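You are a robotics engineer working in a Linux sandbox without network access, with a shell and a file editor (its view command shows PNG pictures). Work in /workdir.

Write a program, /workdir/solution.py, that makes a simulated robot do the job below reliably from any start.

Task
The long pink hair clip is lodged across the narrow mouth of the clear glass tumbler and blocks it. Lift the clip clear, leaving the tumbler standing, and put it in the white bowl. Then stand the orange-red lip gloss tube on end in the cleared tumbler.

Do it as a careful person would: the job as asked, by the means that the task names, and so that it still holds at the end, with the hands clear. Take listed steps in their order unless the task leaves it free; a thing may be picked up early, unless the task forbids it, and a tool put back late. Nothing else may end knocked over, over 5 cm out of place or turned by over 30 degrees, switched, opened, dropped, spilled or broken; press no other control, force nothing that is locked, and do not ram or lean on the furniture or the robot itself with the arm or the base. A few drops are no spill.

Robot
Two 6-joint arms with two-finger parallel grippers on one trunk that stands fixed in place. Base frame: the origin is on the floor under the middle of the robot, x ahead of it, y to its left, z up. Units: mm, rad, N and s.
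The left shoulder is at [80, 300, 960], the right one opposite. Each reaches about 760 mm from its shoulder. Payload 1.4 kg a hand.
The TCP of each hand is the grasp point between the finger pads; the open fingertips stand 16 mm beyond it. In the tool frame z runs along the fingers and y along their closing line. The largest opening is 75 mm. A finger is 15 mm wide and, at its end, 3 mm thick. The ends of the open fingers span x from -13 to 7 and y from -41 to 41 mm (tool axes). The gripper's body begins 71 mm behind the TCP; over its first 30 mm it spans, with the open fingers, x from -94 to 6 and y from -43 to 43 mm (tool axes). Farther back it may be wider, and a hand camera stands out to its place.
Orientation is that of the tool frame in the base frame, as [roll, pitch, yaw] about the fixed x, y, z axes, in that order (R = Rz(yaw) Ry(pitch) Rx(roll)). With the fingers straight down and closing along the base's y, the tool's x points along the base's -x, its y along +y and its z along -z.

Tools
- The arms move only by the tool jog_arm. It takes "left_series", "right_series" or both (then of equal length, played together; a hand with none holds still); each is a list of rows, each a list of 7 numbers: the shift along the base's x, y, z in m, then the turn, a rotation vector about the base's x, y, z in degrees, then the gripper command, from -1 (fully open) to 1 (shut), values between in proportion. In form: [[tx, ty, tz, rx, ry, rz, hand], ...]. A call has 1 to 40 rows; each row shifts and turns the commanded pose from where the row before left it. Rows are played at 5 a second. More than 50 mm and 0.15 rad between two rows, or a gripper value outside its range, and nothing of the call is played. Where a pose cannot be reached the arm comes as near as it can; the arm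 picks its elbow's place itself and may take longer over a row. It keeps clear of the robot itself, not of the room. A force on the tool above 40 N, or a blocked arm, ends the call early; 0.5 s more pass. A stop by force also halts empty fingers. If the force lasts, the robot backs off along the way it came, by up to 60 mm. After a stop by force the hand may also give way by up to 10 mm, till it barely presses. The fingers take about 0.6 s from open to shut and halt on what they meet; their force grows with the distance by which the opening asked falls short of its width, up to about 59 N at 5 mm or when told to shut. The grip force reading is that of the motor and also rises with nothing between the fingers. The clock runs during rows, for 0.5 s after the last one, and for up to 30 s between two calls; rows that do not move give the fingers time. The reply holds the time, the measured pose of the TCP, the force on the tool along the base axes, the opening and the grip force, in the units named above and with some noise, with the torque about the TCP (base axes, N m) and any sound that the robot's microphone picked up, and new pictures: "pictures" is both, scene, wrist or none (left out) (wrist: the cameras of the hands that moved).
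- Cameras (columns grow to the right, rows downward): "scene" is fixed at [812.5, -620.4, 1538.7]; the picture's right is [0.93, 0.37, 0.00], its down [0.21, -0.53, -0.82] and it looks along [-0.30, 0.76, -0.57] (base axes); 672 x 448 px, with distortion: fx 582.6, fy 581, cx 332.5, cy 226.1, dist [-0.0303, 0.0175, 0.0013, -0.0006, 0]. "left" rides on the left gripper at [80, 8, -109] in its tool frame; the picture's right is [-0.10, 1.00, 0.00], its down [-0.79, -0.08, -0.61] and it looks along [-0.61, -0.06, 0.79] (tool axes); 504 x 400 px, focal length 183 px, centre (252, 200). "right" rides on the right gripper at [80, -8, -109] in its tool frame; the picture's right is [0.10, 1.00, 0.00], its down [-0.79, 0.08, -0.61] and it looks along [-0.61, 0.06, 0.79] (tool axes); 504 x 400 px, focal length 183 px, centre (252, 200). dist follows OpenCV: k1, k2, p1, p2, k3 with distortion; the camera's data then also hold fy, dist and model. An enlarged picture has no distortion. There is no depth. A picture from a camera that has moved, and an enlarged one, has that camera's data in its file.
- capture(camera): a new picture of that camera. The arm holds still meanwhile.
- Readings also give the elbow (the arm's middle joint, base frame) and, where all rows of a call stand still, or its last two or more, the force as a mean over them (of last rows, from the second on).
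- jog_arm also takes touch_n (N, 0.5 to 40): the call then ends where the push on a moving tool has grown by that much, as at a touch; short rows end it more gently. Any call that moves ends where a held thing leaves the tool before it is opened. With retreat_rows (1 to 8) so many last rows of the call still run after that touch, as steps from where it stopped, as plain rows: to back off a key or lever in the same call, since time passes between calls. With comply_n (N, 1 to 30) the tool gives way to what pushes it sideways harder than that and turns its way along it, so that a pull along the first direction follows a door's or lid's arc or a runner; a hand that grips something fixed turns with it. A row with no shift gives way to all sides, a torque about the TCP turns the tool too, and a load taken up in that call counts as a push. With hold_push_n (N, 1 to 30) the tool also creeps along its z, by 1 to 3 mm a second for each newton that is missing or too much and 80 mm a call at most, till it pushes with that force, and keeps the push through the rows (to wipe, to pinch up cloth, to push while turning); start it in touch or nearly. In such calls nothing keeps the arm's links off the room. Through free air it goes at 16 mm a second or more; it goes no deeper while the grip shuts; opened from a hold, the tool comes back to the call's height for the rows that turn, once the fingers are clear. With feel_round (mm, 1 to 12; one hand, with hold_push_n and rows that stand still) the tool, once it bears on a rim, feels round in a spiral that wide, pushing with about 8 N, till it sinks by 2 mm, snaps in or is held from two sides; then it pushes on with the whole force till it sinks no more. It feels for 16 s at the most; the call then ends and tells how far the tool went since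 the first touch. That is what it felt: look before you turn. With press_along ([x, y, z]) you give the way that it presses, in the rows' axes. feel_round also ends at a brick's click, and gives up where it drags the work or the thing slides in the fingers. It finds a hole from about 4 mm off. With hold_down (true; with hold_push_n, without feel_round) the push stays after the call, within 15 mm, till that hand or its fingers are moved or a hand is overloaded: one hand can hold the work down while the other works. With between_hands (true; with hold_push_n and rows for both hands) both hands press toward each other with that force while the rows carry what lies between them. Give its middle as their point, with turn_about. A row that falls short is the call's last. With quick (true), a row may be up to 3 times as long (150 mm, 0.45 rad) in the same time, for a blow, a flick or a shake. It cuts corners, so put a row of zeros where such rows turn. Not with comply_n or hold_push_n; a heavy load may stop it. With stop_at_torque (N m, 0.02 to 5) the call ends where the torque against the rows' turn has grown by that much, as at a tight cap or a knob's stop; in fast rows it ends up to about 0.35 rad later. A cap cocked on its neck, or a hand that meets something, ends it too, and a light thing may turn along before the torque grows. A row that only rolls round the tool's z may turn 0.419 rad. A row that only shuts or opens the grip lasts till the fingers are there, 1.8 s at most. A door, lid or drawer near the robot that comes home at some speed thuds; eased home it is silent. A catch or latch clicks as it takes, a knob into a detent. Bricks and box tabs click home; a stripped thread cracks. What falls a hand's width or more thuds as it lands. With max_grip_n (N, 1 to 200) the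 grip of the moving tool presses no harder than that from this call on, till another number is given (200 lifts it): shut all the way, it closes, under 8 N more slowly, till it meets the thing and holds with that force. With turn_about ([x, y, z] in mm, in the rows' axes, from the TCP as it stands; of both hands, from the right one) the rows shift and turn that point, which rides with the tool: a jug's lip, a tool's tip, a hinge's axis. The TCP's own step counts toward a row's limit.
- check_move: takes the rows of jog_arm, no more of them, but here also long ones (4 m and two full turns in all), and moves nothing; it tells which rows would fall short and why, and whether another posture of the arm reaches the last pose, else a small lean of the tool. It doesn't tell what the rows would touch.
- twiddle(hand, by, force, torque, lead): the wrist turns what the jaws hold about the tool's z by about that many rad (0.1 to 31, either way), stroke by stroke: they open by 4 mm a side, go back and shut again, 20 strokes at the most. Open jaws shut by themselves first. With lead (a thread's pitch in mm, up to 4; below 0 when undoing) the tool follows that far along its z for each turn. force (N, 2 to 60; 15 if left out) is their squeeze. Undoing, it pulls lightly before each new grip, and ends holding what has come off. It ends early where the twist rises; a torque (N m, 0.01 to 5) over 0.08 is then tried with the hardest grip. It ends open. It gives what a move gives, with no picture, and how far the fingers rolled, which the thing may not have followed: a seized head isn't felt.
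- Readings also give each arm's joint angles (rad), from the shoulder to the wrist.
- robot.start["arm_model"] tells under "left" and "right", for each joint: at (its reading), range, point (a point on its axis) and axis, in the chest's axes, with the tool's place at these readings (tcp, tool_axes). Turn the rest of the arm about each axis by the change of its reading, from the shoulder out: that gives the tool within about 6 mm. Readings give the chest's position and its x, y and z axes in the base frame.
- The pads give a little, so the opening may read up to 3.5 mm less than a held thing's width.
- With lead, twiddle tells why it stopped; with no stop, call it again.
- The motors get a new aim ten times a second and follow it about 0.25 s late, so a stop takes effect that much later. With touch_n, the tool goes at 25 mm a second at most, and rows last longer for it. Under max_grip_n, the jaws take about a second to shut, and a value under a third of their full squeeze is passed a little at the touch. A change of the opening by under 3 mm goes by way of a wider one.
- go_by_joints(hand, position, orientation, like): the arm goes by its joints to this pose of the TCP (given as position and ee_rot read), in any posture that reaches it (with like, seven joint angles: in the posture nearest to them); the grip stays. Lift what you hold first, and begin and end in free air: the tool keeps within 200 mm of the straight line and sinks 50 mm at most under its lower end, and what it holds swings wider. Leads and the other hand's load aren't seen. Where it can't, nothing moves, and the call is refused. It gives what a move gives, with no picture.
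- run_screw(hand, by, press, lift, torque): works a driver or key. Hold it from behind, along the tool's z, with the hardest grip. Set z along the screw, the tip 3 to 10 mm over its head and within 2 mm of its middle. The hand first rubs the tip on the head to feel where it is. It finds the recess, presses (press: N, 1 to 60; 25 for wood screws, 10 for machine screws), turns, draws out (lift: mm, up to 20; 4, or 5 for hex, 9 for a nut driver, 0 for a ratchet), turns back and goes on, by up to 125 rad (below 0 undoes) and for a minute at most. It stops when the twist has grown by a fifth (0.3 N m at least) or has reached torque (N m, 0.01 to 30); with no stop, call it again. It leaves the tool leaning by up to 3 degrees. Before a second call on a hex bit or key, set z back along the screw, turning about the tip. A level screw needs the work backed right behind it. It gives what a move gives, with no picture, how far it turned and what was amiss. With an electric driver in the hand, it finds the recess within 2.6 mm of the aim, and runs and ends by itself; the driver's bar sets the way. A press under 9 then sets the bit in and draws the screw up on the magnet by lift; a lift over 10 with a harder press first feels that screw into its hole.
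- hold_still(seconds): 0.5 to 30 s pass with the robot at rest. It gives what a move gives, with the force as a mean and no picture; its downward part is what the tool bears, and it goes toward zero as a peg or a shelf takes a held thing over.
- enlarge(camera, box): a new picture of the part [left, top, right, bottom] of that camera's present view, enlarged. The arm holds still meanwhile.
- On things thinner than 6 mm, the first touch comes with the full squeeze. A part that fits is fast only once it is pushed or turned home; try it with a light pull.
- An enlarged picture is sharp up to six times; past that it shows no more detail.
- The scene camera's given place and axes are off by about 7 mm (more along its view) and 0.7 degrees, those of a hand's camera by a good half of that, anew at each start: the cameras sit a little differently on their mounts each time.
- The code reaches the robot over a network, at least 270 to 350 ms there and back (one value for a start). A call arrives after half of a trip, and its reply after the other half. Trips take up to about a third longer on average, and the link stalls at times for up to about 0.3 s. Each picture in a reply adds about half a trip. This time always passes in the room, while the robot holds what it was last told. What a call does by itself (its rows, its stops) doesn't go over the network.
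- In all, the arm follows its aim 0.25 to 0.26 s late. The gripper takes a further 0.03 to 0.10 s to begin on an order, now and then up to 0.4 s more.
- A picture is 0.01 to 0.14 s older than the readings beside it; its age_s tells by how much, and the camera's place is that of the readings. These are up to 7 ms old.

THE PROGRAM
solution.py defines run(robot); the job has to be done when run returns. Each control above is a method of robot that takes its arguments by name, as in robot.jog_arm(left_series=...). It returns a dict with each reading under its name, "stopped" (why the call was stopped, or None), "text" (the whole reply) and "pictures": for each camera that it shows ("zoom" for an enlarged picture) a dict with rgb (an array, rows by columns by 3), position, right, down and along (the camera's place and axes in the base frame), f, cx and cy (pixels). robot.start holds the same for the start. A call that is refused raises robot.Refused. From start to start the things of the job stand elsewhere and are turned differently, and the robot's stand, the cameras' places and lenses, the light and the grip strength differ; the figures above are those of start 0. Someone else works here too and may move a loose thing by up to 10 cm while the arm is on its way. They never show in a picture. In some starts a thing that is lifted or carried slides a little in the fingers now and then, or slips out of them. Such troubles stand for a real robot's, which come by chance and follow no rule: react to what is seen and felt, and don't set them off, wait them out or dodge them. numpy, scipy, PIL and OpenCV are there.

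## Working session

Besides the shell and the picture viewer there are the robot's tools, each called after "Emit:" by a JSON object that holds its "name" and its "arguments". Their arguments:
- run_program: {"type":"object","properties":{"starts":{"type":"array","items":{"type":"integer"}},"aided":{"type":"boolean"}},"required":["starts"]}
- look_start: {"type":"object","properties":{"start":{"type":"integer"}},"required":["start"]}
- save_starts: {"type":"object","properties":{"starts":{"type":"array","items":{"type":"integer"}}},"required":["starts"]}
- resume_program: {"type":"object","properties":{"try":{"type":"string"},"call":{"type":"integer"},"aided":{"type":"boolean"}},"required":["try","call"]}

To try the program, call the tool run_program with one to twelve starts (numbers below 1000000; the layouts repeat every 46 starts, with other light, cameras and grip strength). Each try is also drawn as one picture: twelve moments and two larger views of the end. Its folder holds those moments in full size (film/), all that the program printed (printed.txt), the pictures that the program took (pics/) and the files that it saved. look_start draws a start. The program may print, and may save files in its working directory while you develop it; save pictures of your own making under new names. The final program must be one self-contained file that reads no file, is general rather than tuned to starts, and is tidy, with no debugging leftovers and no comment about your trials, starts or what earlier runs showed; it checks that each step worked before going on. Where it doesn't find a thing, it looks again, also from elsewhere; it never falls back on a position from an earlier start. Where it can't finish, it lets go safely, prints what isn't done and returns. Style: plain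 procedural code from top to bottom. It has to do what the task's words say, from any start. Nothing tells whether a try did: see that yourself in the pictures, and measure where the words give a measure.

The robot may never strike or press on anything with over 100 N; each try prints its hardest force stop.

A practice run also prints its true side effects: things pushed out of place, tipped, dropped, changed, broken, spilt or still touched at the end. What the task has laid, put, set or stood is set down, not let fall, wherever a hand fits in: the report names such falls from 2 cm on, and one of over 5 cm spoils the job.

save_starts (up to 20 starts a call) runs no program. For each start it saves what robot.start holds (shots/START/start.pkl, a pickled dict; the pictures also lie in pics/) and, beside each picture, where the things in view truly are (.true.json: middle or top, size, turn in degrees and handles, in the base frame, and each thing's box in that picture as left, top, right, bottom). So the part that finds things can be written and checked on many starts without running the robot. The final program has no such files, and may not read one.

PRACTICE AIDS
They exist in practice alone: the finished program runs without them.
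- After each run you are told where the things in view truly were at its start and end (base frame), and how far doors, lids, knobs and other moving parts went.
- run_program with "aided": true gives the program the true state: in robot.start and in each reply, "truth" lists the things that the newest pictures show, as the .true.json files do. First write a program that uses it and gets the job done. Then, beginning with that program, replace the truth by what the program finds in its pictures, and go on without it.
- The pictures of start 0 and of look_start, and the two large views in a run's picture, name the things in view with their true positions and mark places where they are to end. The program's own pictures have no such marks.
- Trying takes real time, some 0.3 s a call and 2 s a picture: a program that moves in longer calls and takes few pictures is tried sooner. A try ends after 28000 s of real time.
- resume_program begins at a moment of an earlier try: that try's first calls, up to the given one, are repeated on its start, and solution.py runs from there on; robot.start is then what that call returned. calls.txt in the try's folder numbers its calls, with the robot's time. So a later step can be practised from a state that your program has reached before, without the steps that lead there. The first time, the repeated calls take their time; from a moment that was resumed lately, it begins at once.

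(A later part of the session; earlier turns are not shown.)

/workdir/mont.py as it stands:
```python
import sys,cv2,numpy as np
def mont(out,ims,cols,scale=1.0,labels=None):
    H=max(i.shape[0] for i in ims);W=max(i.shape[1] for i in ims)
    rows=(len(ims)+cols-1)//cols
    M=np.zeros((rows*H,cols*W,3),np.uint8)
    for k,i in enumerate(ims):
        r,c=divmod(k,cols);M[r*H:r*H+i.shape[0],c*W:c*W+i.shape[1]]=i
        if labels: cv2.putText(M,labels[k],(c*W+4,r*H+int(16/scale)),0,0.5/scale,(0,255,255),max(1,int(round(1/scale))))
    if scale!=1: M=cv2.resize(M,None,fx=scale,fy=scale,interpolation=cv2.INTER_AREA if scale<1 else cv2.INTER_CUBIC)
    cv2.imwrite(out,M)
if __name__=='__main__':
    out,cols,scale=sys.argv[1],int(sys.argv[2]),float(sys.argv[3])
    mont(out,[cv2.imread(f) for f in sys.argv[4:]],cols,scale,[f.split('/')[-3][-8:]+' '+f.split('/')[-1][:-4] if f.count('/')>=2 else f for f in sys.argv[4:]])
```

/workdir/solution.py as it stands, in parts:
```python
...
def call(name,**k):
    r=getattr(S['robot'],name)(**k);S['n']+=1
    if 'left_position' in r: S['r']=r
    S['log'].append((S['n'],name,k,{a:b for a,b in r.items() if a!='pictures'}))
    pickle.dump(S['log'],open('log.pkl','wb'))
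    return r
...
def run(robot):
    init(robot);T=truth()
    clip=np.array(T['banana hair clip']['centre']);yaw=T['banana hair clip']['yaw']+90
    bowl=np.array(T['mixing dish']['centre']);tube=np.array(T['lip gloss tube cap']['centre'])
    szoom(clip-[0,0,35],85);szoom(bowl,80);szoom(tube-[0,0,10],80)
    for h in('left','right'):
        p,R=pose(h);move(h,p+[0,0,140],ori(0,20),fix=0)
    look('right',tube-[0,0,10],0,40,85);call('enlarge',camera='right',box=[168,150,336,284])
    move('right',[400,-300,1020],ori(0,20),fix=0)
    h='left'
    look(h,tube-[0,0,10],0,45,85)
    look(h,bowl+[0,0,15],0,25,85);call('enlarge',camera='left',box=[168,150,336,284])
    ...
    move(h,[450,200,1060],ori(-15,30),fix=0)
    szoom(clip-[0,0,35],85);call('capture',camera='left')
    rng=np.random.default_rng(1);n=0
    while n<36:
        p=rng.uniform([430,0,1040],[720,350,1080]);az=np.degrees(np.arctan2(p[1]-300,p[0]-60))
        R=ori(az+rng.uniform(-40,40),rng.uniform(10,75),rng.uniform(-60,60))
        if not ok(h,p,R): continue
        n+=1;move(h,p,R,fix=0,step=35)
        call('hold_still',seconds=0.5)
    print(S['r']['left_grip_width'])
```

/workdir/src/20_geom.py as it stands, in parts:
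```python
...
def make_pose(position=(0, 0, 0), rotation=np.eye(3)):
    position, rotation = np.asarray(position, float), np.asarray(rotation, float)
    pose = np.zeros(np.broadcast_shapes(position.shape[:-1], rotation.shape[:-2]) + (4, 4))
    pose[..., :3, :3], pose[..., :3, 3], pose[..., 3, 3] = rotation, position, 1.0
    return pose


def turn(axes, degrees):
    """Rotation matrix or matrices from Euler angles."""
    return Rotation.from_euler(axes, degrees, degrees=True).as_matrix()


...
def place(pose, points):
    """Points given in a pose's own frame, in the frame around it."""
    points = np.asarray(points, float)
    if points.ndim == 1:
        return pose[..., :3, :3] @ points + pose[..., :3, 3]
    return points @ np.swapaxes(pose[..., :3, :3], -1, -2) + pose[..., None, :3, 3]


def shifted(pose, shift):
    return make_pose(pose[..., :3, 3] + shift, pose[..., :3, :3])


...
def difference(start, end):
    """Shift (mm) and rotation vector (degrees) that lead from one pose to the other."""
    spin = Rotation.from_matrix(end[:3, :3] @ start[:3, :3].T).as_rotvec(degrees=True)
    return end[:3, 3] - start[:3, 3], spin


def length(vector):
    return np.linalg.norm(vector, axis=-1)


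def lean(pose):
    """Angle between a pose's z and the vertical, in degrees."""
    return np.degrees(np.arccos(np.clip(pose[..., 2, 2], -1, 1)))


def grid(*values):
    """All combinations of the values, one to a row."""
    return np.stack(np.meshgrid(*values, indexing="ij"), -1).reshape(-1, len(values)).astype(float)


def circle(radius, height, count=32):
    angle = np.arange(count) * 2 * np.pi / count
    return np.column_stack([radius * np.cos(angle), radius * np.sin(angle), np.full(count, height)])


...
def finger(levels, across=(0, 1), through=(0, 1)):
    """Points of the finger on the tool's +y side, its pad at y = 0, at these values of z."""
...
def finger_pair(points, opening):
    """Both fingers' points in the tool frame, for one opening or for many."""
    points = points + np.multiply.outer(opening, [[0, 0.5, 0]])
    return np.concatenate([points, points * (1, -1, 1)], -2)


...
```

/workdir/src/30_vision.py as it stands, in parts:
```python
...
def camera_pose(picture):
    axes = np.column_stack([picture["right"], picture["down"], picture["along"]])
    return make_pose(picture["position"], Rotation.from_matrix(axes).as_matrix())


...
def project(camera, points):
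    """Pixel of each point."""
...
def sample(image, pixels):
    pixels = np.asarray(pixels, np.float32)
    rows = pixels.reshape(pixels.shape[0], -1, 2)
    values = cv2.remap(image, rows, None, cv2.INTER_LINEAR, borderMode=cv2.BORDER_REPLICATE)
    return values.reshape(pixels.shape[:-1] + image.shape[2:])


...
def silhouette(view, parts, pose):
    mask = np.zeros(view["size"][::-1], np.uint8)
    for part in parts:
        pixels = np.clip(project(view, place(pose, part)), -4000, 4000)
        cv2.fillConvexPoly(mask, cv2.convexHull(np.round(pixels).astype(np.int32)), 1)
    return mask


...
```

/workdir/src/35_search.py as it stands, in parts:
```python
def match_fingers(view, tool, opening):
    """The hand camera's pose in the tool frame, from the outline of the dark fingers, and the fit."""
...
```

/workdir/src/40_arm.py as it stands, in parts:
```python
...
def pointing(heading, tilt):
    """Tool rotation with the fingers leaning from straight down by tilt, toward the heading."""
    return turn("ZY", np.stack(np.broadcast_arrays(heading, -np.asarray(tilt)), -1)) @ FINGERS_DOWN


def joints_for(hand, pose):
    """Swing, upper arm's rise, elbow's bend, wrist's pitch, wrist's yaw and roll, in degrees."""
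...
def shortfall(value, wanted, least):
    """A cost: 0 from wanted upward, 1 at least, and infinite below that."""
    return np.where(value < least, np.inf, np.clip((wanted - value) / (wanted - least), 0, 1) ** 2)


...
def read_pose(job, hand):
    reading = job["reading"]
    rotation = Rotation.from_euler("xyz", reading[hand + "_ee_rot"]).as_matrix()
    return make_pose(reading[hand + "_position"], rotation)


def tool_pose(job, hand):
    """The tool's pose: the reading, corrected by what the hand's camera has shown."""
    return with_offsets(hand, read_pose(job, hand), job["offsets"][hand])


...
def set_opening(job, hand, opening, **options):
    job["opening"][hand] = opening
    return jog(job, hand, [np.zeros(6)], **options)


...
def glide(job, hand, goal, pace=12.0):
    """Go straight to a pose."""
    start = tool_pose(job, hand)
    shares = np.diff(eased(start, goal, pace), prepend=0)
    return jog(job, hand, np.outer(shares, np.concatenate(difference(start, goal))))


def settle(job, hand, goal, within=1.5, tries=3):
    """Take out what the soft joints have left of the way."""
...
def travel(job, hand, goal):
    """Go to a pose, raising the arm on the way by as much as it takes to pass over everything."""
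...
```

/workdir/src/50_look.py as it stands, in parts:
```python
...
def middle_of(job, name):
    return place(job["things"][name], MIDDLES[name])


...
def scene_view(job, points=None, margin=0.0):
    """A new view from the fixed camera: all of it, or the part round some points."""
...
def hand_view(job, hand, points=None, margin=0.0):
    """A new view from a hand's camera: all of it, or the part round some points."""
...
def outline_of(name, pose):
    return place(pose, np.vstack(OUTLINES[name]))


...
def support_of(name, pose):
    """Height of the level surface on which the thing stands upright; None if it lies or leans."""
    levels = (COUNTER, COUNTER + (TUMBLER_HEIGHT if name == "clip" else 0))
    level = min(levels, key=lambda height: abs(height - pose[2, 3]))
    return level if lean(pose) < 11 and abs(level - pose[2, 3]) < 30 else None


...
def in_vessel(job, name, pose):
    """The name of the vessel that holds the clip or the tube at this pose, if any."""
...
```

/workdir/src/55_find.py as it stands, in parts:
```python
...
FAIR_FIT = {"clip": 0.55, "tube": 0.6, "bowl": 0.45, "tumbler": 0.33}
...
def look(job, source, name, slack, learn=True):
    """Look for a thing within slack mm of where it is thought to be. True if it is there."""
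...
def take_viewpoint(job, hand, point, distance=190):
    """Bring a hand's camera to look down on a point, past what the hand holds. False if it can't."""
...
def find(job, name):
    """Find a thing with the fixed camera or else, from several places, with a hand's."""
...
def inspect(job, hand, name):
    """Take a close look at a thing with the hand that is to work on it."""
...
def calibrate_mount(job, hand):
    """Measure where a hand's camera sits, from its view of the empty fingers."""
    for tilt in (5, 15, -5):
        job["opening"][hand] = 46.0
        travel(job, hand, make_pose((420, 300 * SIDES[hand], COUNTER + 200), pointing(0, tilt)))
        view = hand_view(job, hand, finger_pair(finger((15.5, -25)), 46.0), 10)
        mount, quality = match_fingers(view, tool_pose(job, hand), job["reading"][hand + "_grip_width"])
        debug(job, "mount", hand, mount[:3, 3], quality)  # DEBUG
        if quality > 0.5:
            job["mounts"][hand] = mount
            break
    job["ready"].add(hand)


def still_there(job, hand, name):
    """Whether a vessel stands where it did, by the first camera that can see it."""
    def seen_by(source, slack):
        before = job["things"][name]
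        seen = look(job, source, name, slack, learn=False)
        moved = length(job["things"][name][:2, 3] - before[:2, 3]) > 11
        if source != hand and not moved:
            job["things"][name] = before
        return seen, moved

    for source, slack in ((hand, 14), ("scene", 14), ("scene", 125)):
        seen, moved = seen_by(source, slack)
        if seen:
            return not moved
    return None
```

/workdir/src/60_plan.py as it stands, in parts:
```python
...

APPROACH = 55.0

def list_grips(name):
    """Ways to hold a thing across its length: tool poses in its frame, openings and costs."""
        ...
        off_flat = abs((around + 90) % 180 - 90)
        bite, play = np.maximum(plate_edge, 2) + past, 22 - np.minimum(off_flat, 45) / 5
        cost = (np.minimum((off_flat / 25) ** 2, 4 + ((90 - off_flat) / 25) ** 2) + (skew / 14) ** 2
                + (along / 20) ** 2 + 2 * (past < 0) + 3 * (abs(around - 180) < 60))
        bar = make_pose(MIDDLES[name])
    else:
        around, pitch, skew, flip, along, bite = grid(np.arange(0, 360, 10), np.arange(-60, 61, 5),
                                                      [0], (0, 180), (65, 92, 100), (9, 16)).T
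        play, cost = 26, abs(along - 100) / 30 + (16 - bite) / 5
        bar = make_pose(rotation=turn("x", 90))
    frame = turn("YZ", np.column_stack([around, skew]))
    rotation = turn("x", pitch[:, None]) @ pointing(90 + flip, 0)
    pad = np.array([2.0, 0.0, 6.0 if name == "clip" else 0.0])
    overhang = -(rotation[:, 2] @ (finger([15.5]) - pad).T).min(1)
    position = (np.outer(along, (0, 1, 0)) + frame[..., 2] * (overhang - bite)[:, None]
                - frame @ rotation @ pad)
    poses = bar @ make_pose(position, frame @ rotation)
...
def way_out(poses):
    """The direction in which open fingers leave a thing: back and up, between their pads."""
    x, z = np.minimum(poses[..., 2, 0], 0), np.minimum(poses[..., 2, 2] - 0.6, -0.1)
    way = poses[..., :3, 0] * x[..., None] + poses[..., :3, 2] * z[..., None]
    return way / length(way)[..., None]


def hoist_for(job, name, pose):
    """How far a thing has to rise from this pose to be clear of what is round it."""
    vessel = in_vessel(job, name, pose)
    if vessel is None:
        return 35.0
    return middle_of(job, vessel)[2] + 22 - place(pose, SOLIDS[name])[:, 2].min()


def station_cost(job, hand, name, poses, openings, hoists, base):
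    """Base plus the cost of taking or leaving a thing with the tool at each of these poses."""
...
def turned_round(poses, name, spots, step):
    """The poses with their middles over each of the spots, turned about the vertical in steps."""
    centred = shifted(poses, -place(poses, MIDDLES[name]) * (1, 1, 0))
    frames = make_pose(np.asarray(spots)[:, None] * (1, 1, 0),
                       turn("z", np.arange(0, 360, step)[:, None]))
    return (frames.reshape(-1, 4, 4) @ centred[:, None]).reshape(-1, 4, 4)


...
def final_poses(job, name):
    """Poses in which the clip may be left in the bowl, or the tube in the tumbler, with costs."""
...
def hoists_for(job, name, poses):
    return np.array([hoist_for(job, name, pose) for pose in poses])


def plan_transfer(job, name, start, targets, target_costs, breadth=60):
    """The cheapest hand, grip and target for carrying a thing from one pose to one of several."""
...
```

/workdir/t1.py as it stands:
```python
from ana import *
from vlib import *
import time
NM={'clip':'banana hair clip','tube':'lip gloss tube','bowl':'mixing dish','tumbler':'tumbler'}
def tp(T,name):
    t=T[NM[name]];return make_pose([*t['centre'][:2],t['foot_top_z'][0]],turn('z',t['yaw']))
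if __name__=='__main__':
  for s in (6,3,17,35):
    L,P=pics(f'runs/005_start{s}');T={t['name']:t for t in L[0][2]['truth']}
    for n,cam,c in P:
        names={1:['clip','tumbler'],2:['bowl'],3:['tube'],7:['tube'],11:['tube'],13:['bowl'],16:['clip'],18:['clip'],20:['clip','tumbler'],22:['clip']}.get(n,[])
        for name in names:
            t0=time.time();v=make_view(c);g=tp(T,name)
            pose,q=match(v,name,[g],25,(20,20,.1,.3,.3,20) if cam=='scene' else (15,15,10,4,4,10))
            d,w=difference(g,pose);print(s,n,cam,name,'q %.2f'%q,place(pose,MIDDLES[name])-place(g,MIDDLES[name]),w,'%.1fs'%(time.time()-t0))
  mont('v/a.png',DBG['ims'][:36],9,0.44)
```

```bash
cd /workdir && python3 - <<'E'
p='/workdir/src/60_plan.py';s=open(p).read()
s=s.replace("APPROACH = 55.0","APPROACH = 78.0")
s=s.replace("abs(along - 100) / 30 + (16 - bite) / 5","abs(along - 100) / 30 + (16 - bite) / 5 + abs(pitch + 35) / 60")
s+='''def counter_poses(job, name):
    """Poses in which a thing may be left on bare counter for a new grip, with costs."""
    spots = grid(np.arange(560, 690, 32), np.arange(-160, 360, 40), [COUNTER])
    view = scene_view(job)
    pixels = project(view, spots[:, None] + grid(np.arange(-40, 41, 10), np.arange(-40, 41, 10), [0]))
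    bare = (sample(view["saturation"], pixels) < 0.2) & (abs(sample(view["value"], pixels) - 1) < 0.5)
    start = job["things"][name]
    ways = np.array([make_pose(UP * COUNTER)] + [start] * (support_of(name, start) is None))
    ways = shifted(ways, np.outer(COUNTER - place(ways, SOLIDS[name])[..., 2].min(-1), UP))
    poses = turned_round(ways, name, spots, 20)
    costs = np.tile(np.repeat(5 * (1 - bare.mean(1)), 18), len(ways))
    costs += 3 * shortfall(gap(job, place(poses, SOLIDS[name]), (name, "counter")), 70, 25)
    return poses[np.isfinite(costs)], costs[np.isfinite(costs)]


def onward_costs(job, name, poses):
    """About what it costs to carry a thing to its vessel from each of these poses on the counter."""
    grips, openings, grip_costs = (each[::7 if name == "tube" else 29] for each in job["grips"][name])
    finals, final_costs = (each[::1 if name == "tube" else 5] for each in final_poses(job, name))
    least = np.full(len(poses), np.inf)
    for hand in SIDES:
        leaving = station_cost(job, hand, name, finals @ grips[:, None], openings[:, None],
                               hoists_for(job, name, finals), final_costs + grip_costs[:, None]).min(1)
        for index in np.flatnonzero(np.isfinite(leaving)):
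            base = np.where(least > leaving[index], leaving[index], np.inf)
            least = np.minimum(least, station_cost(job, hand, name, poses @ grips[index],
                                                   openings[index], 35, base))
    return least


def plan_move(job, name):
    """How to get a thing into its vessel: at once or, where that is out of reach, by way of the counter."""
    start = job["things"][name]
    plan = dict(plan_transfer(job, name, start, *final_poses(job, name)), vessel=GOALS[name])
    if plan["cost"] > (3.5 if name == "tube" else 16):
        poses, costs = counter_poses(job, name)
        costs = costs + onward_costs(job, name, poses) + 2.5
        if np.isfinite(costs.min()):
            some = np.argsort(costs)[:min(400, np.isfinite(costs).sum())]
            relay = plan_transfer(job, name, start, poses[some], costs[some])
            if relay["cost"] < plan["cost"]:
                plan = dict(relay, vessel=None)
    if not np.isfinite(plan["cost"]):
        raise RuntimeError(f"neither hand can take the {name} and reach the {GOALS[name]} with it")
    debug_plan(job, name, plan)  # DEBUG
    return plan


'''
open(p,'w').write(s)

p='/workdir/src/55_find.py';s=open(p).read()
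a=s.index('def still_there')
s=s[:a]+'''def still_there(job, hand, name):
    """Whether a vessel is seen to stand where it did, while a hand waits above it."""
    def shift_seen(source, slack):
        before = job["things"][name]
        if not look(job, source, name, slack, learn=False):
            return None
        shift = length(job["things"][name][:2, 3] - before[:2, 3])
        if source != hand and shift < 12:
            job["things"][name] = before
        return shift

    for source, slack in ((hand, 14), ("scene", 14), ("scene", 125), (OTHER[hand], 25)):
        if source == OTHER[hand] and take_viewpoint(job, source, middle_of(job, name), 330):
            for landmark in set(job["things"]) - {name}:
                if not in_vessel(job, landmark, job["things"][landmark]):
                    look(job, source, landmark, 55)
        shift = shift_seen(source, slack)
        if shift is not None:
            return shift < 12
    return False


'''
open(p,'w').write(s)
E
cat > src/70_act.py <<'E'
# ---------------------------------------------------------------- handling

SQUEEZE = {"clip": 25.0, "tube": 30.0}


def withdraw(job, hand):
    """Draw the open fingers back from whatever they are round."""
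    tool = tool_pose(job, hand)
    return glide(job, hand, shifted(tool, APPROACH * way_out(tool)))


def park(job, hand):
    rest = make_pose((370, 320 * SIDES[hand], COUNTER + 200), pointing(0, 5))
    if length(tool_pose(job, hand)[:3, 3] - rest[:3, 3]) > 40:
        travel(job, hand, rest)


def let_go(job, hand):
    """Open the fingers a little and draw them away."""
    name, in_hand = job["held"][hand]
    job["held"][hand], job["things"][name] = None, tool_pose(job, hand) @ in_hand
    set_opening(job, hand, min(job["reading"][hand + "_grip_width"] + 20, WIDEST))
    jog(job, hand, np.zeros((2, 6)))
    debug_truth(job, name, "released")  # DEBUG
    withdraw(job, hand)


def check_hold(job, hand):
    """Measure how the thing now sits in the fingers. False if it has left them."""
    name, in_hand = job["held"][hand]
    jog(job, hand, np.zeros((2, 6)))
    if job["reading"][hand + "_grip_width"] < 5:
        return False
    view = hand_view(job, hand, outline_of(name, tool_pose(job, hand) @ in_hand), 20)
    view = dict(view, pose=job["mounts"][hand])
    pose, quality = match(view, name, [in_hand], 8, (4, 3, 4, 3, 6, 3))
    if quality < 0.7:
        swung = [make_pose(rotation=turn("y", angle)) @ in_hand for angle in (0, -20, 20, -45, 45)]
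        pose, quality = max((pose, quality), match(view, name, swung, 45, (10, 6, 10, 10, 15, 10)),
                            key=lambda found: found[1])
    if quality > 0.45:
        job["held"][hand] = (name, pose)
    debug_held(job, hand, in_hand, quality)  # DEBUG
    return True


def pick_up(job, name, plan):
    """Close in on a thing by the hand's camera, grip it and lift it. False if that fails."""
    hand = plan["hand"]

    def station(distance):
        goal = job["things"][name] @ plan["grip"]
        return shifted(goal, distance * way_out(goal))

    job["opening"][hand] = plan["opening"]
    if not (travel(job, hand, station(APPROACH)) and look(job, hand, name, 20)):
        return False
    if not (settle(job, hand, station(APPROACH), 7) and glide(job, hand, station(18))
            and look(job, hand, name, 8, learn=False) and settle(job, hand, station(0), tries=4)):
        withdraw(job, hand)
        return False
    debug_truth(job, name, "before closing", hand, station(0))  # DEBUG
    set_opening(job, hand, 0.0, max_grip_n=SQUEEZE[name])
    pose, tool = job["things"].pop(name), tool_pose(job, hand)
    job["held"][hand] = (name, np.linalg.inv(tool) @ pose)
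    debug(job, "closed", job["reading"][hand + "_grip_width"], job["reading"][hand + "_grip_force"])  # DEBUG
    if job["reading"][hand + "_grip_width"] < 8:
        let_go(job, hand)
        return False
    glide(job, hand, shifted(tool, UP * hoist_for(job, name, pose)), 8.0)
    return True


def release_pose(job, plan):
    """Where the tool has to be to leave what it holds, and how high above that it can arrive."""
    hand = plan["hand"]
    name, in_hand = job["held"][hand]
    if plan["vessel"]:
        targets, costs = final_poses(job, name)
    else:
        targets, costs = plan["target"][None], np.zeros(1)
    tools, hoists = targets @ np.linalg.inv(in_hand), hoists_for(job, name, targets)
    astray = length((targets[:, :3, :3] - plan["target"][:3, :3]).reshape(-1, 9))
    costs = station_cost(job, hand, name, tools, job["reading"][hand + "_grip_width"] + 20, hoists,
                         costs + 2 * astray)
    best = costs.argmin() if np.isfinite(costs.min()) else astray.argmin()
    plan["target"] = targets[best]
    debug(job, "release cost", costs.min())  # DEBUG
    return tools[best], hoists[best]


def set_down(job, plan):
    """Carry what the hand holds over its place, make sure of that place, lower it and let go."""
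    hand, vessel = plan["hand"], plan["vessel"]
    sure = False
    for _ in range(6):
        if not check_hold(job, hand):
            print(f"The {job['held'][hand][0]} has slipped out of the fingers.")
            return let_go(job, hand)
        goal, hoist = release_pose(job, plan)
        shift, spin = difference(tool_pose(job, hand), shifted(goal, UP * hoist))
        if sure and length(shift) < 35 and length(spin) < 15:
            break
        if travel(job, hand, shifted(goal, UP * (hoist + 8))):
            sure = vessel is None or still_there(job, hand, vessel)
            if not sure:
                print(f"The {vessel} is not seen where it stood; looking for it.")
                park(job, OTHER[hand])
                inspect(job, hand, vessel)
    else:
        raise RuntimeError(f"the {hand} hand does not get over the {vessel or 'counter'}")
    if (settle(job, hand, shifted(goal, UP * hoist), 4) and glide(job, hand, shifted(goal, UP * 12))
            and settle(job, hand, shifted(goal, UP * 12))):
        debug_truth(job, job["held"][hand][0], "12 above", hand, shifted(goal, UP * 12))  # DEBUG
        for _ in range(6):  # DEBUG
            jog(job, hand, [(0, 0, -3, 0, 0, 0)])  # DEBUG
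            debug(job, "  down", difference(goal, tool_pose(job, hand))[0], job["reading"][hand + "_wrist_force"])  # DEBUG
        debug_truth(job, job["held"][hand][0], "down", hand, goal)  # DEBUG
    let_go(job, hand)


# ---------------------------------------------------------------- the job

STEPS = {"clip": "the hair clip is not in the bowl",
         "tube": "the lip gloss tube does not stand in the tumbler"}


def is_done(job, name):
    pose = job["things"].get(name)
    return (pose is not None and in_vessel(job, name, pose) == GOALS[name]
            and (name == "clip" or lean(pose) < 10))


def bring(job, name):
    """Get a thing into its vessel, and see that it is there."""
    for _ in range(8):
        plan = plan_move(job, name)
        hand, before = plan["hand"], dict(job["things"])
        park(job, OTHER[hand])
        if hand not in job["ready"]:
            calibrate_mount(job, hand)
        if plan["vessel"]:
            inspect(job, hand, plan["vessel"])
        inspect(job, hand, name)
        if name == "clip":
            look(job, hand, "tumbler", 14)
        plan = plan_move(job, name)
        if plan["hand"] == hand and pick_up(job, name, plan):
            set_down(job, plan)
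        inspect(job, hand, name)
        if is_done(job, name):
            return
    raise RuntimeError(f"the {name} would not go into the {GOALS[name]}")


def begin(robot):
    """All that the program knows about the robot and the things."""
    job = {"robot": robot, "reading": robot.start, "things": {}, "sightings": [], "sites": [],
           "scene shift": np.zeros(3), "offsets": {hand: np.zeros(6) for hand in SIDES},
           "opening": dict.fromkeys(SIDES, WIDEST), "held": dict.fromkeys(SIDES), "ready": set(),
           "grips": {name: list_grips(name) for name in GOALS}}
    job["mounts"] = {hand: np.linalg.inv(read_pose(job, hand)) @ camera_pose(robot.start["pictures"][hand])
                     for hand in SIDES}
    return job


def run(robot):
    robot = debug_robot(robot)  # DEBUG
    job, left_to_do = begin(robot), list(STEPS)
    try:
        for hand in SIDES:
            park(job, hand)
        for name in ("bowl", "tube", "clip", "tumbler"):
            find(job, name)
        for name in STEPS:
            bring(job, name)
            left_to_do.remove(name)
    except (RuntimeError, robot.Refused) as trouble:
        print(f"Stopping: {trouble}.")
    for hand in SIDES:
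        park(job, hand)
    for name in left_to_do:
        print(f"Not done: {STEPS[name]}.")
    if not left_to_do:
        print("The hair clip lies in the bowl and the lip gloss tube stands in the tumbler.")
E
cat > dev/dbg.py <<'E'


import pickle, time, types
DBG = {"ims": [], "n": 0, "save": True, "truth": {}, "calls": 0, "log": [], "t": 0}
np.set_printoptions(suppress=True, linewidth=200, precision=1)
TRUE_NAMES = {'clip': 'banana hair clip', 'tube': 'lip gloss tube', 'bowl': 'mixing dish', 'tumbler': 'tumbler'}
TRUE_MID = {'clip': 9.5, 'tube': 30, 'bowl': 23, 'tumbler': 46}
def debug(job, *a):
    line = "[%d %.0fs] " % (DBG["calls"], DBG["t"]) + " ".join("%.2f" % x if isinstance(x, float) else str(x) for x in a)
    if DBG["save"]: open("debug.txt", "a").write(line + "\n")
    else: print(line)
def debug_match(view, name, pose, pixels, quality, parts=None):
    im = np.ascontiguousarray(np.asarray(view["rgb"])[..., ::-1]).copy()
    cs = cv2.findContours(silhouette(view, parts or OUTLINES[name], pose), cv2.RETR_EXTERNAL, cv2.CHAIN_APPROX_NONE)[0]
    cv2.drawContours(im, cs, -1, (0, 255, 0), 1)
    for u, v in pixels: cv2.circle(im, (int(round(u)), int(round(v))), 1, (255, 0, 0), -1)
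    if im.shape[1] < 600: im = im[::-1, ::-1].copy()
    else: im = cv2.resize(im, (504, 336), interpolation=cv2.INTER_AREA)
    DBG["n"] += 1; DBG["q"] = quality
    cv2.putText(im, "%d c%d %s %.2f" % (DBG["n"], DBG["calls"], name, quality), (4, 28), 0, 1.0, (0, 255, 255), 2)
    if DBG["save"]:
        cv2.imwrite("fit_%03d.jpg" % DBG["n"], im)
        if quality < FAIR_FIT.get(name, 0): debug(None, "   poor fit", DBG["n"], name, float(quality))
    else: DBG["ims"].append(im)
def debug_robot(robot):
    def note(name, k, r):
        DBG["t"] = r.get("time_s", DBG["t"])
        DBG["now"] = {t["name"]: t for t in r.get("truth", [])}
        DBG["truth"].update(DBG["now"])
        DBG["log"].append((DBG["calls"], name, k, {a: b for a, b in r.items() if a != "pictures"}))
        pickle.dump(DBG["log"], open("log.pkl", "wb"))
    def wrap(name):
        def call(**k):
            r = getattr(robot, name)(**k); DBG["calls"] += 1; note(name, k, r); return r
        return call
    note("start", {}, robot.start)
    global match
    inner = match
    def logged(view, name, guesses, slack, spread, *more):
        out = inner(view, name, guesses, slack, spread, *more)
        DBG.setdefault("matches", []).append(dict(n=DBG["n"], call=DBG["calls"], pose=view["pose"], name=name, guesses=guesses, slack=slack, spread=spread, more=more, out=out))
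        pickle.dump(DBG["matches"], open("matches.pkl", "wb"))
        return out
    match = logged
    return types.SimpleNamespace(start=robot.start, Refused=robot.Refused, **{n: wrap(n) for n in ("jog_arm", "capture", "enlarge", "hold_still", "go_by_joints", "check_move")})
def debug_error(name, pose):
    t = DBG.get("now", {}).get(TRUE_NAMES[name])
    s = "at %s lean %.1f" % (place(pose, (0, 0, TRUE_MID[name])).round(), lean(pose))
    if t:
        s += " err %s true tilt %s foot %s" % (place(pose, (0, 0, TRUE_MID[name])) - t["centre"], t["tilt"], t["foot_top_z"][0])
        if name == "clip": s += " dyaw %.0f" % ((np.degrees(np.arctan2(pose[1, 0], pose[0, 0])) - t["yaw"] + 180) % 360 - 180)
    return s
def debug_thing(job, source, name):
    debug(job, "fit", DBG["n"], source, name, float(DBG["q"]), debug_error(name, job["things"][name]))
def debug_held(job, hand, old, quality):
    name, new = job["held"][hand]
    debug(job, "held", DBG["n"], float(quality), "moved", place(new, MIDDLES[name]) - place(old, MIDDLES[name]), difference(old, new)[1], debug_error(name, tool_pose(job, hand) @ new))
def debug_truth(job, name, text, hand=None, goal=None):
    if not DBG["truth"]: return
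    pose = job["things"].get(name)
    if pose is None: pose = tool_pose(job, hand) @ job["held"][hand][1]
    v = scene_view(job, outline_of(name, pose), 30)
    if v: debug_match(v, name, pose, [], 9)
    debug(job, text, DBG["n"], debug_error(name, pose), *(("off goal", *difference(goal, tool_pose(job, hand))) if hand else ()))
def debug_plan(job, name, p):
    def desc(P): return 'tilt %.0f side %.0f bend %.0f' % (np.degrees(np.arccos(-P[2, 2])), np.degrees(np.arcsin(P[2, 1])), joints_for(p["hand"], P)[2])
    g = p["grip"]
    debug(job, "PLAN", name, p["hand"], p["vessel"], float(p["cost"]), "open %.0f" % p["opening"], g[:3, 3].round(), desc(job["things"][name] @ g), "|", desc(p["target"] @ g), p["target"][:3, 3].round(), np.degrees(np.arcsin(p['target'][2, :2])).round())
E
cat > build.py <<'E'
import glob,sys,re
s=''.join(open(f).read() for f in sorted(glob.glob('/workdir/src/*.py')))
if 'final' in sys.argv: s=''.join(l for l in s.splitlines(True) if '# DEBUG' not in l)
else: s+=open('/workdir/dev/dbg.py').read()+''.join(open(f).read() for f in sys.argv[1:])
open('/workdir/solution.py','w').write(s);compile(s,'solution.py','exec');print(len(s.splitlines()),'lines')
E
python3 build.py; python3 t6.py tube 17 5 20
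```

```text
1442 lines
[25560, 9168] 0.47210121154785156
17 left 0.2 w53 [ -0.   0. 102.] skew -60 tilt  70 side   0 bend  41 | tilt  70 side   0 bend  89 [0. 0.] 0s
5 right 0.1 w54 [ -1.  -0. 102.] skew -80 tilt  60 side   0 bend  51 | tilt  60 side   0 bend  56 [0. 0.] 0s
20 left 0.2 w53 [ -0.   0. 102.] skew -60 tilt  70 side   0 bend  41 | tilt  70 side   0 bend  95 [0. 0.] 0s
```

Emit:
{"name": "run_program", "arguments": {"starts": [0], "aided": true}}

```text
start 0: the program crashed; ended at 14 s after 10 calls; force stops 0; side effects: none; picture: runs/006_start0/film.png
truly, at the start (base frame, mm): banana hair clip middle [720.0, 285.0, 922.0], turned -56.0 degrees; mixing dish middle [586.0, -12.0, 843.0], turned -167.0 degrees; lip gloss tube middle [690.0, -70.0, 850.0], turned -180.0 degrees; tumbler middle [716.0, 282.0, 866.0], turned -56.0 degrees; fitness watch middle [655.0, -225.0, 829.0], turned -120.0 degrees; shallow vanity drawer middle [654.0, -294.0, 687.0], slid to 0.0 (shut 0.0, open 330.0); end vanity drawer middle [653.0, 342.0, 687.0], slid to 0.0 (shut 0.0, open 330.0); banana hair clip clasp middle [721.0, 279.0, 932.0], turned to -0.0 degrees (shut 0.0, open 100.0); watch cord middle [741.0, -284.0, 877.0]; lip gloss tube cap middle [690.0, -70.0, 890.0], turned -180.0 degrees; soap bar middle [745.0, -426.0, 834.0], turned -72.0 degrees; blush case lid middle [776.0, -285.0, 868.0], turned to -0.0 degrees (shut 0.0, open 110.0); blush case middle [776.0, -285.0, 853.0], turned -80.0 degrees; balm tin lid middle [778.0, -284.0, 838.0], turned -120.0 degrees; balm tin middle [778.0, -284.0, 830.0], turned -120.0 degrees; dark hair ribbon middle [237.0, 655.0, 1053.0], its own corners [[216.0, 639.0, 927.0], [251.0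, 641.0, 925.0], [254.0, 682.0, 938.0], [221.0, 668.0, 935.0]], 12% lying open
truly, at the end (base frame, mm): banana hair clip middle [720.0, 285.0, 922.0], turned -56.0 degrees; mixing dish middle [586.0, -12.0, 843.0], turned -167.0 degrees; lip gloss tube middle [690.0, -70.0, 850.0], turned -180.0 degrees; tumbler middle [716.0, 282.0, 866.0], turned -56.0 degrees; banana hair clip clasp middle [721.0, 279.0, 932.0], turned to -0.0 degrees (shut 0.0, open 100.0); fitness watch middle [655.0, -225.0, 829.0], turned -120.0 degrees; watch cord middle [741.0, -284.0, 877.0]; dark hair ribbon middle [237.0, 655.0, 1053.0], its own corners [[216.0, 639.0, 927.0], [251.0, 641.0, 925.0], [254.0, 682.0, 938.0], [221.0, 668.0, 935.0]], 12% lying open; cat figurine middle [372.0, 698.0, 1152.0], turned 0.0 degrees; black hair ribbon middle [253.0, 539.0, 1326.0], its own corners [[217.0, 543.0, 1215.0], [260.0, 537.0, 1208.0], [283.0, 545.0, 1233.0], [235.0, 537.0, 1226.0]], 7% lying open; end vanity drawer middle [653.0, 342.0, 687.0], slid to 0.0 (shut 0.0, open 330.0); lip gloss tube cap middle [690.0, -70.0, 890.0], turned -180.0 degrees; sheep figurine middle [515.0, 699.0, 1137.0], turned 0.0 degrees; soap bar middle [745.0, -426.0, 834.0], turned -72.0 degrees; tiger hair ribbon middle [168.0, 645.0, 1094.0], its own corners [[131.0, 646.0, 1012.0], [193.0, 636.0, 1006.0], [196.0, 637.0, 1022.0], [140.0, 676.0, 1020.0]], 13% lying open; blush case lid middle [776.0, -285.0, 868.0], turned to -0.0 degrees (shut 0.0, open 110.0)
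truly, parts that move: shallow vanity drawer slides from 0 (shut) to 330 (open) mm: 0 at the start, 0 to 0 on the way, 0 at the end; end vanity drawer slides from 0 (shut) to 330 (open) mm: 0 at the start, 0 to 0 on the way, 0 at the end; banana hair clip clasp turns from 0 (shut) to 100 (open) degrees: -0 at the start, -0 to -0 on the way, -0 at the end; blush case lid turns from 0 (shut) to 110 (open) degrees: -0 at the start, -0 to -0 on the way, -0 at the end
Traceback (most recent call last):
  File "solution.py", line 1365, in run
    bring(job, name)
    ~~~~~^^^^^^^^^^^
  File "solution.py", line 1330, in bring
    calibrate_mount(job, hand)
    ~~~~~~~~~~~~~~~^^^^^^^^^^^
  File "solution.py", line 978, in calibrate_mount
    mount, quality = match_fingers(view, tool_pose(job, hand), job["reading"][hand + "_grip_width"])
                     ~~~~~~~~~~~~~^^^^^^^^^^^^^^^^^^^^^^^^^^^^^^^^^^^^^^^^^^^^^^^^^^^^^^^^^^^^^^^^^^
  File "solution.py", line 382, in match_fingers
    mount = np.linalg.inv(tool) @ view["pose"]
                                  ~~~~^^^^^^^^
TypeError: 'NoneType' object is not subscriptable
```

```bash
cd /workdir && python3 - <<'E'
p='/workdir/src/55_find.py';s=open(p).read()
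s=s.replace('''        view = hand_view(job, hand, finger_pair(finger((15.5, -25)), 46.0), 10)
        mount, quality = match_fingers(view, tool_pose(job, hand), job["reading"][hand + "_grip_width"])''','''        tool, opening = tool_pose(job, hand), job["reading"][hand + "_grip_width"]
        view = hand_view(job, hand, place(tool, finger_pair(finger((15.5, -25)), opening)), 10)
        mount, quality = match_fingers(view, tool, opening)''')
open(p,'w').write(s)
E
wc -l src/*; python3 build.py
```

```text
   21 src/10_head.py
  104 src/20_geom.py
  254 src/30_vision.py
   68 src/35_search.py
  236 src/40_arm.py
  145 src/50_look.py
  180 src/55_find.py
  182 src/60_plan.py
  185 src/70_act.py
 1375 total
1443 lines
```

Emit:
{"name": "run_program", "arguments": {"starts": [0], "aided": true}}

```text
start 0: the program ran to its end; ended at 216 s after 139 calls; force stops 0; side effects: none; picture: runs/007_start0/film.png
truly, at the start (base frame, mm): banana hair clip middle [720.0, 285.0, 922.0], turned -56.0 degrees; mixing dish middle [586.0, -12.0, 843.0], turned -167.0 degrees; lip gloss tube middle [690.0, -70.0, 850.0], turned -180.0 degrees; tumbler middle [716.0, 282.0, 866.0], turned -56.0 degrees; fitness watch middle [655.0, -225.0, 829.0], turned -120.0 degrees; shallow vanity drawer middle [654.0, -294.0, 687.0], slid to 0.0 (shut 0.0, open 330.0); end vanity drawer middle [653.0, 342.0, 687.0], slid to 0.0 (shut 0.0, open 330.0); banana hair clip clasp middle [721.0, 279.0, 932.0], turned to -0.0 degrees (shut 0.0, open 100.0); watch cord middle [741.0, -284.0, 877.0]; lip gloss tube cap middle [690.0, -70.0, 890.0], turned -180.0 degrees; soap bar middle [745.0, -426.0, 834.0], turned -72.0 degrees; blush case lid middle [776.0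, -285.0, 868.0], turned to -0.0 degrees (shut 0.0, open 110.0); blush case middle [776.0, -285.0, 853.0], turned -80.0 degrees; balm tin lid middle [778.0, -284.0, 838.0], turned -120.0 degrees; balm tin middle [778.0, -284.0, 830.0], turned -120.0 degrees; dark hair ribbon middle [237.0, 655.0, 1053.0], its own corners [[216.0, 639.0, 927.0], [251.0, 641.0, 925.0], [254.0, 682.0, 938.0], [221.0, 668.0, 935.0]], 12% lying open
truly, at the end (base frame, mm): banana hair clip middle [579.0, -2.0, 856.0], turned -140.0 degrees; mixing dish middle [586.0, -12.0, 843.0], turned -167.0 degrees; tumbler middle [716.0, 282.0, 866.0], turned -56.0 degrees; fitness watch middle [655.0, -225.0, 829.0], turned -120.0 degrees; dark hair ribbon middle [237.0, 655.0, 1053.0], its own corners [[216.0, 639.0, 927.0], [251.0, 641.0, 925.0], [254.0, 682.0, 938.0], [221.0, 668.0, 935.0]], 12% lying open; lip gloss tube cap middle [720.0, 277.0, 902.0], turned -156.0 degrees; tiger hair ribbon middle [168.0, 645.0, 1094.0], its own corners [[131.0, 646.0, 1012.0], [193.0, 636.0, 1006.0], [196.0, 637.0, 1022.0], [140.0, 676.0, 1020.0]], 13% lying open; cat figurine middle [372.0, 698.0, 1152.0], turned 0.0 degrees; black hair ribbon middle [253.0, 539.0, 1326.0], its own corners [[217.0, 543.0, 1215.0], [260.0, 537.0, 1208.0], [283.0, 545.0, 1233.0], [235.0, 537.0, 1226.0]], 7% lying open; watch cord middle [741.0, -284.0, 877.0]; banana hair clip clasp middle [577.0, -8.0, 866.0], turned to -0.0 degrees (shut 0.0, open 100.0); floral hair ribbon middle [181.0, 537.0, 1316.0], its own corners [[139.0, 543.0, 1187.0], [203.0, 524.0, 1179.0], [224.0, 545.0, 1225.0], [153.0, 534.0, 1215.0]], 7% lying open; pillar candle middle [322.0, 706.0, 1171.0], turned -180.0 degrees; sheep figurine middle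 [515.0, 699.0, 1137.0], turned 0.0 degrees; pillar candle middle [274.0, 707.0, 1171.0], turned 180.0 degrees; end vanity drawer middle [653.0, 342.0, 687.0], slid to 0.0 (shut 0.0, open 330.0)
truly, parts that move: shallow vanity drawer slides from 0 (shut) to 330 (open) mm: 0 at the start, 0 to 0 on the way, 0 at the end; end vanity drawer slides from 0 (shut) to 330 (open) mm: 0 at the start, 0 to 0 on the way, 0 at the end; banana hair clip clasp turns from 0 (shut) to 100 (open) degrees: -0 at the start, -0 to -0 on the way, -0 at the end; blush case lid turns from 0 (shut) to 110 (open) degrees: -0 at the start, -0 to -0 on the way, -0 at the end
The hair clip lies in the bowl and the lip gloss tube stands in the tumbler.
```

```bash
cd /workdir; cat runs/007_start0/debug.txt; python3 mont.py v/a.png 8 0.45 runs/007_start0/fit_*.jpg
```

```text
[4 5s] fit 1 scene bowl 0.85 at [593. -33. 843.] lean 0.0 err [  7.1 -21.4   0.1] true tilt 0 foot 820.0
[6 5s] fit 2 scene tube 0.98 at [695. -88. 850.] lean 0.0 err [  5.2 -17.9   0. ] true tilt 0 foot 820.0
[8 5s] fit 3 scene clip 0.86 at [721. 259. 921.] lean 0.0 err [  1.4 -26.2  -0.8] true tilt 0 foot 912.0 dyaw 0
[9 5s] fit 4 scene tumbler 0.47 at [718. 256. 866.] lean 0.0 err [  2.3 -25.9  -0.1] true tilt 0 foot 820.0
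[9 5s] PLAN clip left bowl 2.64 open 44 [ 0. -5.  8.] tilt 65 side 0 bend 35 | tilt 45 side 0 bend 45 [588. -24. 852.] [  0. -20.]
[11 14s] mount left [  79.8    9.7 -102.2] 0.90
[13 19s] fit 6 left bowl 0.88 at [587. -19. 843.] lean 0.0 err [ 1.4 -7.   0.5] true tilt 0 foot 820.0
[15 23s] fit 7 left clip 0.86 at [718. 282. 922.] lean 0.0 err [-1.6 -2.6  0.4] true tilt 0 foot 912.0 dyaw -2
[16 23s] fit 8 left tumbler 0.62 at [718. 280. 865.] lean 0.0 err [ 1.9 -1.9 -0.8] true tilt 0 foot 820.0
[16 23s] PLAN clip left bowl 2.52 open 45 [ -0. -14.  12.] tilt 55 side -7 bend 34 | tilt 36 side 12 bend 41 [587.  -1. 856.] [-19. -20.]
[18 28s] fit 9 left clip 0.88 at [723. 279. 922.] lean 0.0 err [ 3.2 -5.7 -0.1] true tilt 0 foot 912.0 dyaw -1
[21 32s] fit 10 left clip 0.84 at [722. 282. 920.] lean 0.0 err [ 1.6 -3.2 -2. ] true tilt 0 foot 912.0 dyaw -1
[26 38s] before closing 11 at [722. 282. 920.] lean 0.0 err [ 1.6 -3.2 -2. ] true tilt 0 foot 912.0 dyaw -1 off goal [-0.4  0.3 -1.8] [0.2 0.3 0. ]
[27 41s] closed 21.00 19.90
[30 44s]    poor fit 12 clip 0.54
[30 44s]    poor fit 13 clip 0.45
[30 44s] held 13 0.54 moved [-0.8 -0.9  1.7] [ 3.8  1.1 -1.8] at [722. 282. 954.] lean 3.7 err [ 3.3 -2.8 -2.5] true tilt 5 foot 946.0 dyaw -2
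[30 44s] release cost 2.21
[32 51s] fit 14 left bowl 0.86 at [588. -16. 843.] lean 0.0 err [ 1.6 -4.   0.2] true tilt 0 foot 820.0
[34 53s] held 16 0.64 moved [-3.7  1.7  8.7] [ 4.3  1.1 -5.8] at [594.  -7. 905.] lean 25.3 err [ 7.2 -6.4 -3.3] true tilt 29 foot 880.0 dyaw -1
[34 53s] release cost 2.90
[40 62s] 12 above 17 at [584.  -9. 875.] lean 19.9 err [ 7.9 -4.6 -4.4] true tilt 20 foot 853.0 dyaw -1 off goal [-0.4  0.4  1.6] [-0.1  0.   0.1]
[41 63s]   down [-0.2  0.7 13.5] [1.8, -1.8, 1.5]
[42 64s]   down [ 0.6  0.2 12.7] [-0.6, -0.6, 1.8]
[43 66s]   down [0.2 0.4 8.5] [3.2, -1.4, 1.7]
[44 67s]   down [0.4 0.6 6.5] [-0.9, -0.2, 1.1]
[45 68s]   down [1.2 0.2 4.7] [-0.6, -0.2, 1.6]
[46 69s]   down [0.5 0.3 0.6] [2.1, -2.1, 3.3]
[47 69s] down 18 at [585.  -9. 862.] lean 19.9 err [ 7.8 -4.7 -3.4] true tilt 20 foot 840.0 dyaw -1 off goal [0.5 0.3 0.6] [-0.2 -0.   0.1]
[50 72s] released 19 at [585.  -9. 862.] lean 19.9 err [ 5.8 -6.7  5.6] true tilt 31 foot 824.0 dyaw -1
[53 77s] fit 20 left clip 0.87 at [582.  -8. 856.] lean 28.0 err [ 3.1 -5.5  0. ] true tilt 30 foot 824.0 dyaw -0
[54 77s] PLAN tube right None 2.94 open 54 [  0.   0. 102.] tilt 65 side 0 bend 38 | tilt 65 side 0 bend 58 [ 560. -160.  820.] [0. 0.]
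[57 86s] mount right [  83.3   -5.5 -112.7] 0.80
[59 90s] fit 22 right tube 0.98 at [697. -67. 850.] lean 0.0 err [6.6 3.4 0.1] true tilt 0 foot 820.0
[60 90s] PLAN tube right None 3.02 open 52 [  0.   0. 102.] tilt 75 side 0 bend 61 | tilt 75 side 0 bend 36 [624. 160. 820.] [0. 0.]
[62 96s] fit 23 right tube 0.98 at [695. -68. 852.] lean 0.0 err [4.8 1.6 2.4] true tilt 0 foot 820.0
[65 101s] fit 24 right tube 0.91 at [692. -68. 851.] lean 0.0 err [2.1 2.2 1.1] true tilt 0 foot 820.0
[69 105s] before closing 25 at [692. -68. 851.] lean 0.0 err [2.1 2.2 1.1] true tilt 0 foot 820.0 off goal [1.3 0.2 0.8] [-0.2 -0.2 -0.2]
[70 108s] closed 25.30 28.10
[73 112s] held 26 0.96 moved [-0.5  0.8  0.1] [-0.2  1.1  1. ] at [686. -68. 858.] lean 4.1 err [1.4 3.6 3.2] true tilt 3 foot 825.0
[73 112s] release cost 0.00
[76 118s] held 27 0.98 moved [0.1 0.  1.6] [-0.1  2.8 -0.1] at [628. 161. 920.] lean 1.3 err [-1.3  5.7  4.9] true tilt 4 foot 884.0
[76 118s] release cost 0.00
[79 122s] held 28 0.98 moved [-0.1 -0.   0.2] [ 0.1 -0.5  0.1] at [622. 157. 869.] lean 1.8 err [-0.8  5.9  6.5] true tilt 3 foot 831.0
[79 122s] release cost 0.00
[86 131s] 12 above 29 at [625. 160. 860.] lean 0.3 err [-1.3  4.8  4.4] true tilt 3 foot 825.0 off goal [ 1.   0.1 -1.6] [-0.3  0.2  0. ]
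[87 132s]   down [ 1.1  0.2 10.4] [-4.2, -3.7, 0.4]
[88 134s]   down [0.6 0.2 6.6] [-2.1, -1.7, 1.6]
[89 135s]   down [0.9 1.  5.5] [-5.8, -5.8, 1.4]
[90 136s]   down [1.9 1.4 5.5] [-2.2, -3.0, 1.4]
[91 137s]   down [2.6 1.6 5.7] [1.6, 1.8, 1.5]
[92 138s]   down [3.1 1.7 5.2] [-3.1, -3.5, 0.8]
[93 138s] down 30 at [628. 162. 855.] lean 0.9 err [-0.9  4.4  4.2] true tilt 4 foot 820.0 off goal [3.1 1.7 5.2] [ 0.5 -0.8 -0. ]
[96 142s] released 31 at [628. 162. 855.] lean 0.9 err [-3.9  3.4  5.2] true tilt 0 foot 820.0
[99 148s] fit 32 right tube 0.99 at [635. 165. 852.] lean 0.0 err [2.6 6.1 2.3] true tilt 0 foot 820.0
[99 148s] PLAN tube left tumbler 1.69 open 54 [  0.  -0. 102.] tilt 80 side 0 bend 62 | tilt 80 side 0 bend 54 [720. 280. 829.] [0. 0.]
[102 158s] fit 33 left tumbler 0.73 at [721. 277. 866.] lean 0.0 err [ 4.7 -4.8 -0.4] true tilt 0 foot 820.0
[104 161s] fit 34 left tube 0.99 at [639. 154. 847.] lean 0.0 err [ 7.2 -5.1 -2.5] true tilt 0 foot 820.0
[104 161s] PLAN tube left tumbler 0.17 open 53 [  0.  -0. 102.] tilt 65 side 0 bend 81 | tilt 65 side 0 bend 56 [721. 277. 830.] [0. 0.]
[106 166s] fit 35 left tube 0.98 at [640. 154. 849.] lean 0.0 err [ 8.3 -5.3 -1.2] true tilt 0 foot 820.0
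[108 169s] fit 36 left tube 0.97 at [639. 157. 847.] lean 0.0 err [ 6.6 -1.7 -2.5] true tilt 0 foot 820.0
[110 171s] before closing 37 at [639. 157. 847.] lean 0.0 err [ 6.6 -1.7 -2.5] true tilt 0 foot 820.0 off goal [-0.6 -0.8 -0.9] [-0.3 -0.1 -0. ]
[111 174s] closed 25.80 28.10
[114 177s] held 38 0.99 moved [-1.9 -0.6  1.1] [-0.3  2.2  0.8] at [635. 158. 865.] lean 4.2 err [ 7.2 -1.8 -0.3] true tilt 2 foot 835.0
[114 177s] release cost 0.00
[116 183s] fit 39 scene tumbler 0.91 at [720. 273. 866.] lean 0.0 err [ 3.7 -8.7 -0. ] true tilt 0 foot 820.0
[118 185s] held 40 0.98 moved [-0.2 -0.1  1.2] [ 0.2  1.3 -0.1] at [723. 277. 987.] lean 0.5 err [ 7.5 -0.3 -1. ] true tilt 3 foot 957.0
[118 185s] release cost 0.00
[125 195s] 12 above 41 at [723. 277. 871.] lean 0.1 err [ 8.5 -1.1 -0.6] true tilt 3 foot 841.0 off goal [ 0.9 -0.1 -0.2] [ 0.1 -0.  -0. ]
[126 197s]   down [0.5 0.6 9.8] [-3.0, -0.9, 0.9]
[127 198s]   down [0.7 0.4 7.1] [-4.4, 0.4, 1.2]
[128 199s]   down [1.5 0.1 4.7] [-0.9, 0.1, 1.2]
[129 200s]   down [1.9 0.  2.7] [-2.0, 0.3, 0.0]
[130 201s]   down [2.7 0.1 1.9] [0.3, -0.8, 1.5]
[131 202s]   down [3.1 0.3 1.8] [-0.5, -0.3, 1.9]
[132 202s] down 42 at [725. 277. 861.] lean 0.7 err [ 7.5 -0.8 -1.5] true tilt 4 foot 832.0 off goal [3.1 0.3 1.8] [ 0.1 -0.7  0. ]
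[135 206s] released 43 at [725. 277. 861.] lean 0.7 err [ 5.5  0.2 -0.5] true tilt 0 foot 832.0
[138 212s] fit 44 left tube 0.94 at [726. 272. 861.] lean 1.6 err [ 6.2 -4.9 -1.2] true tilt 0 foot 832.0
```

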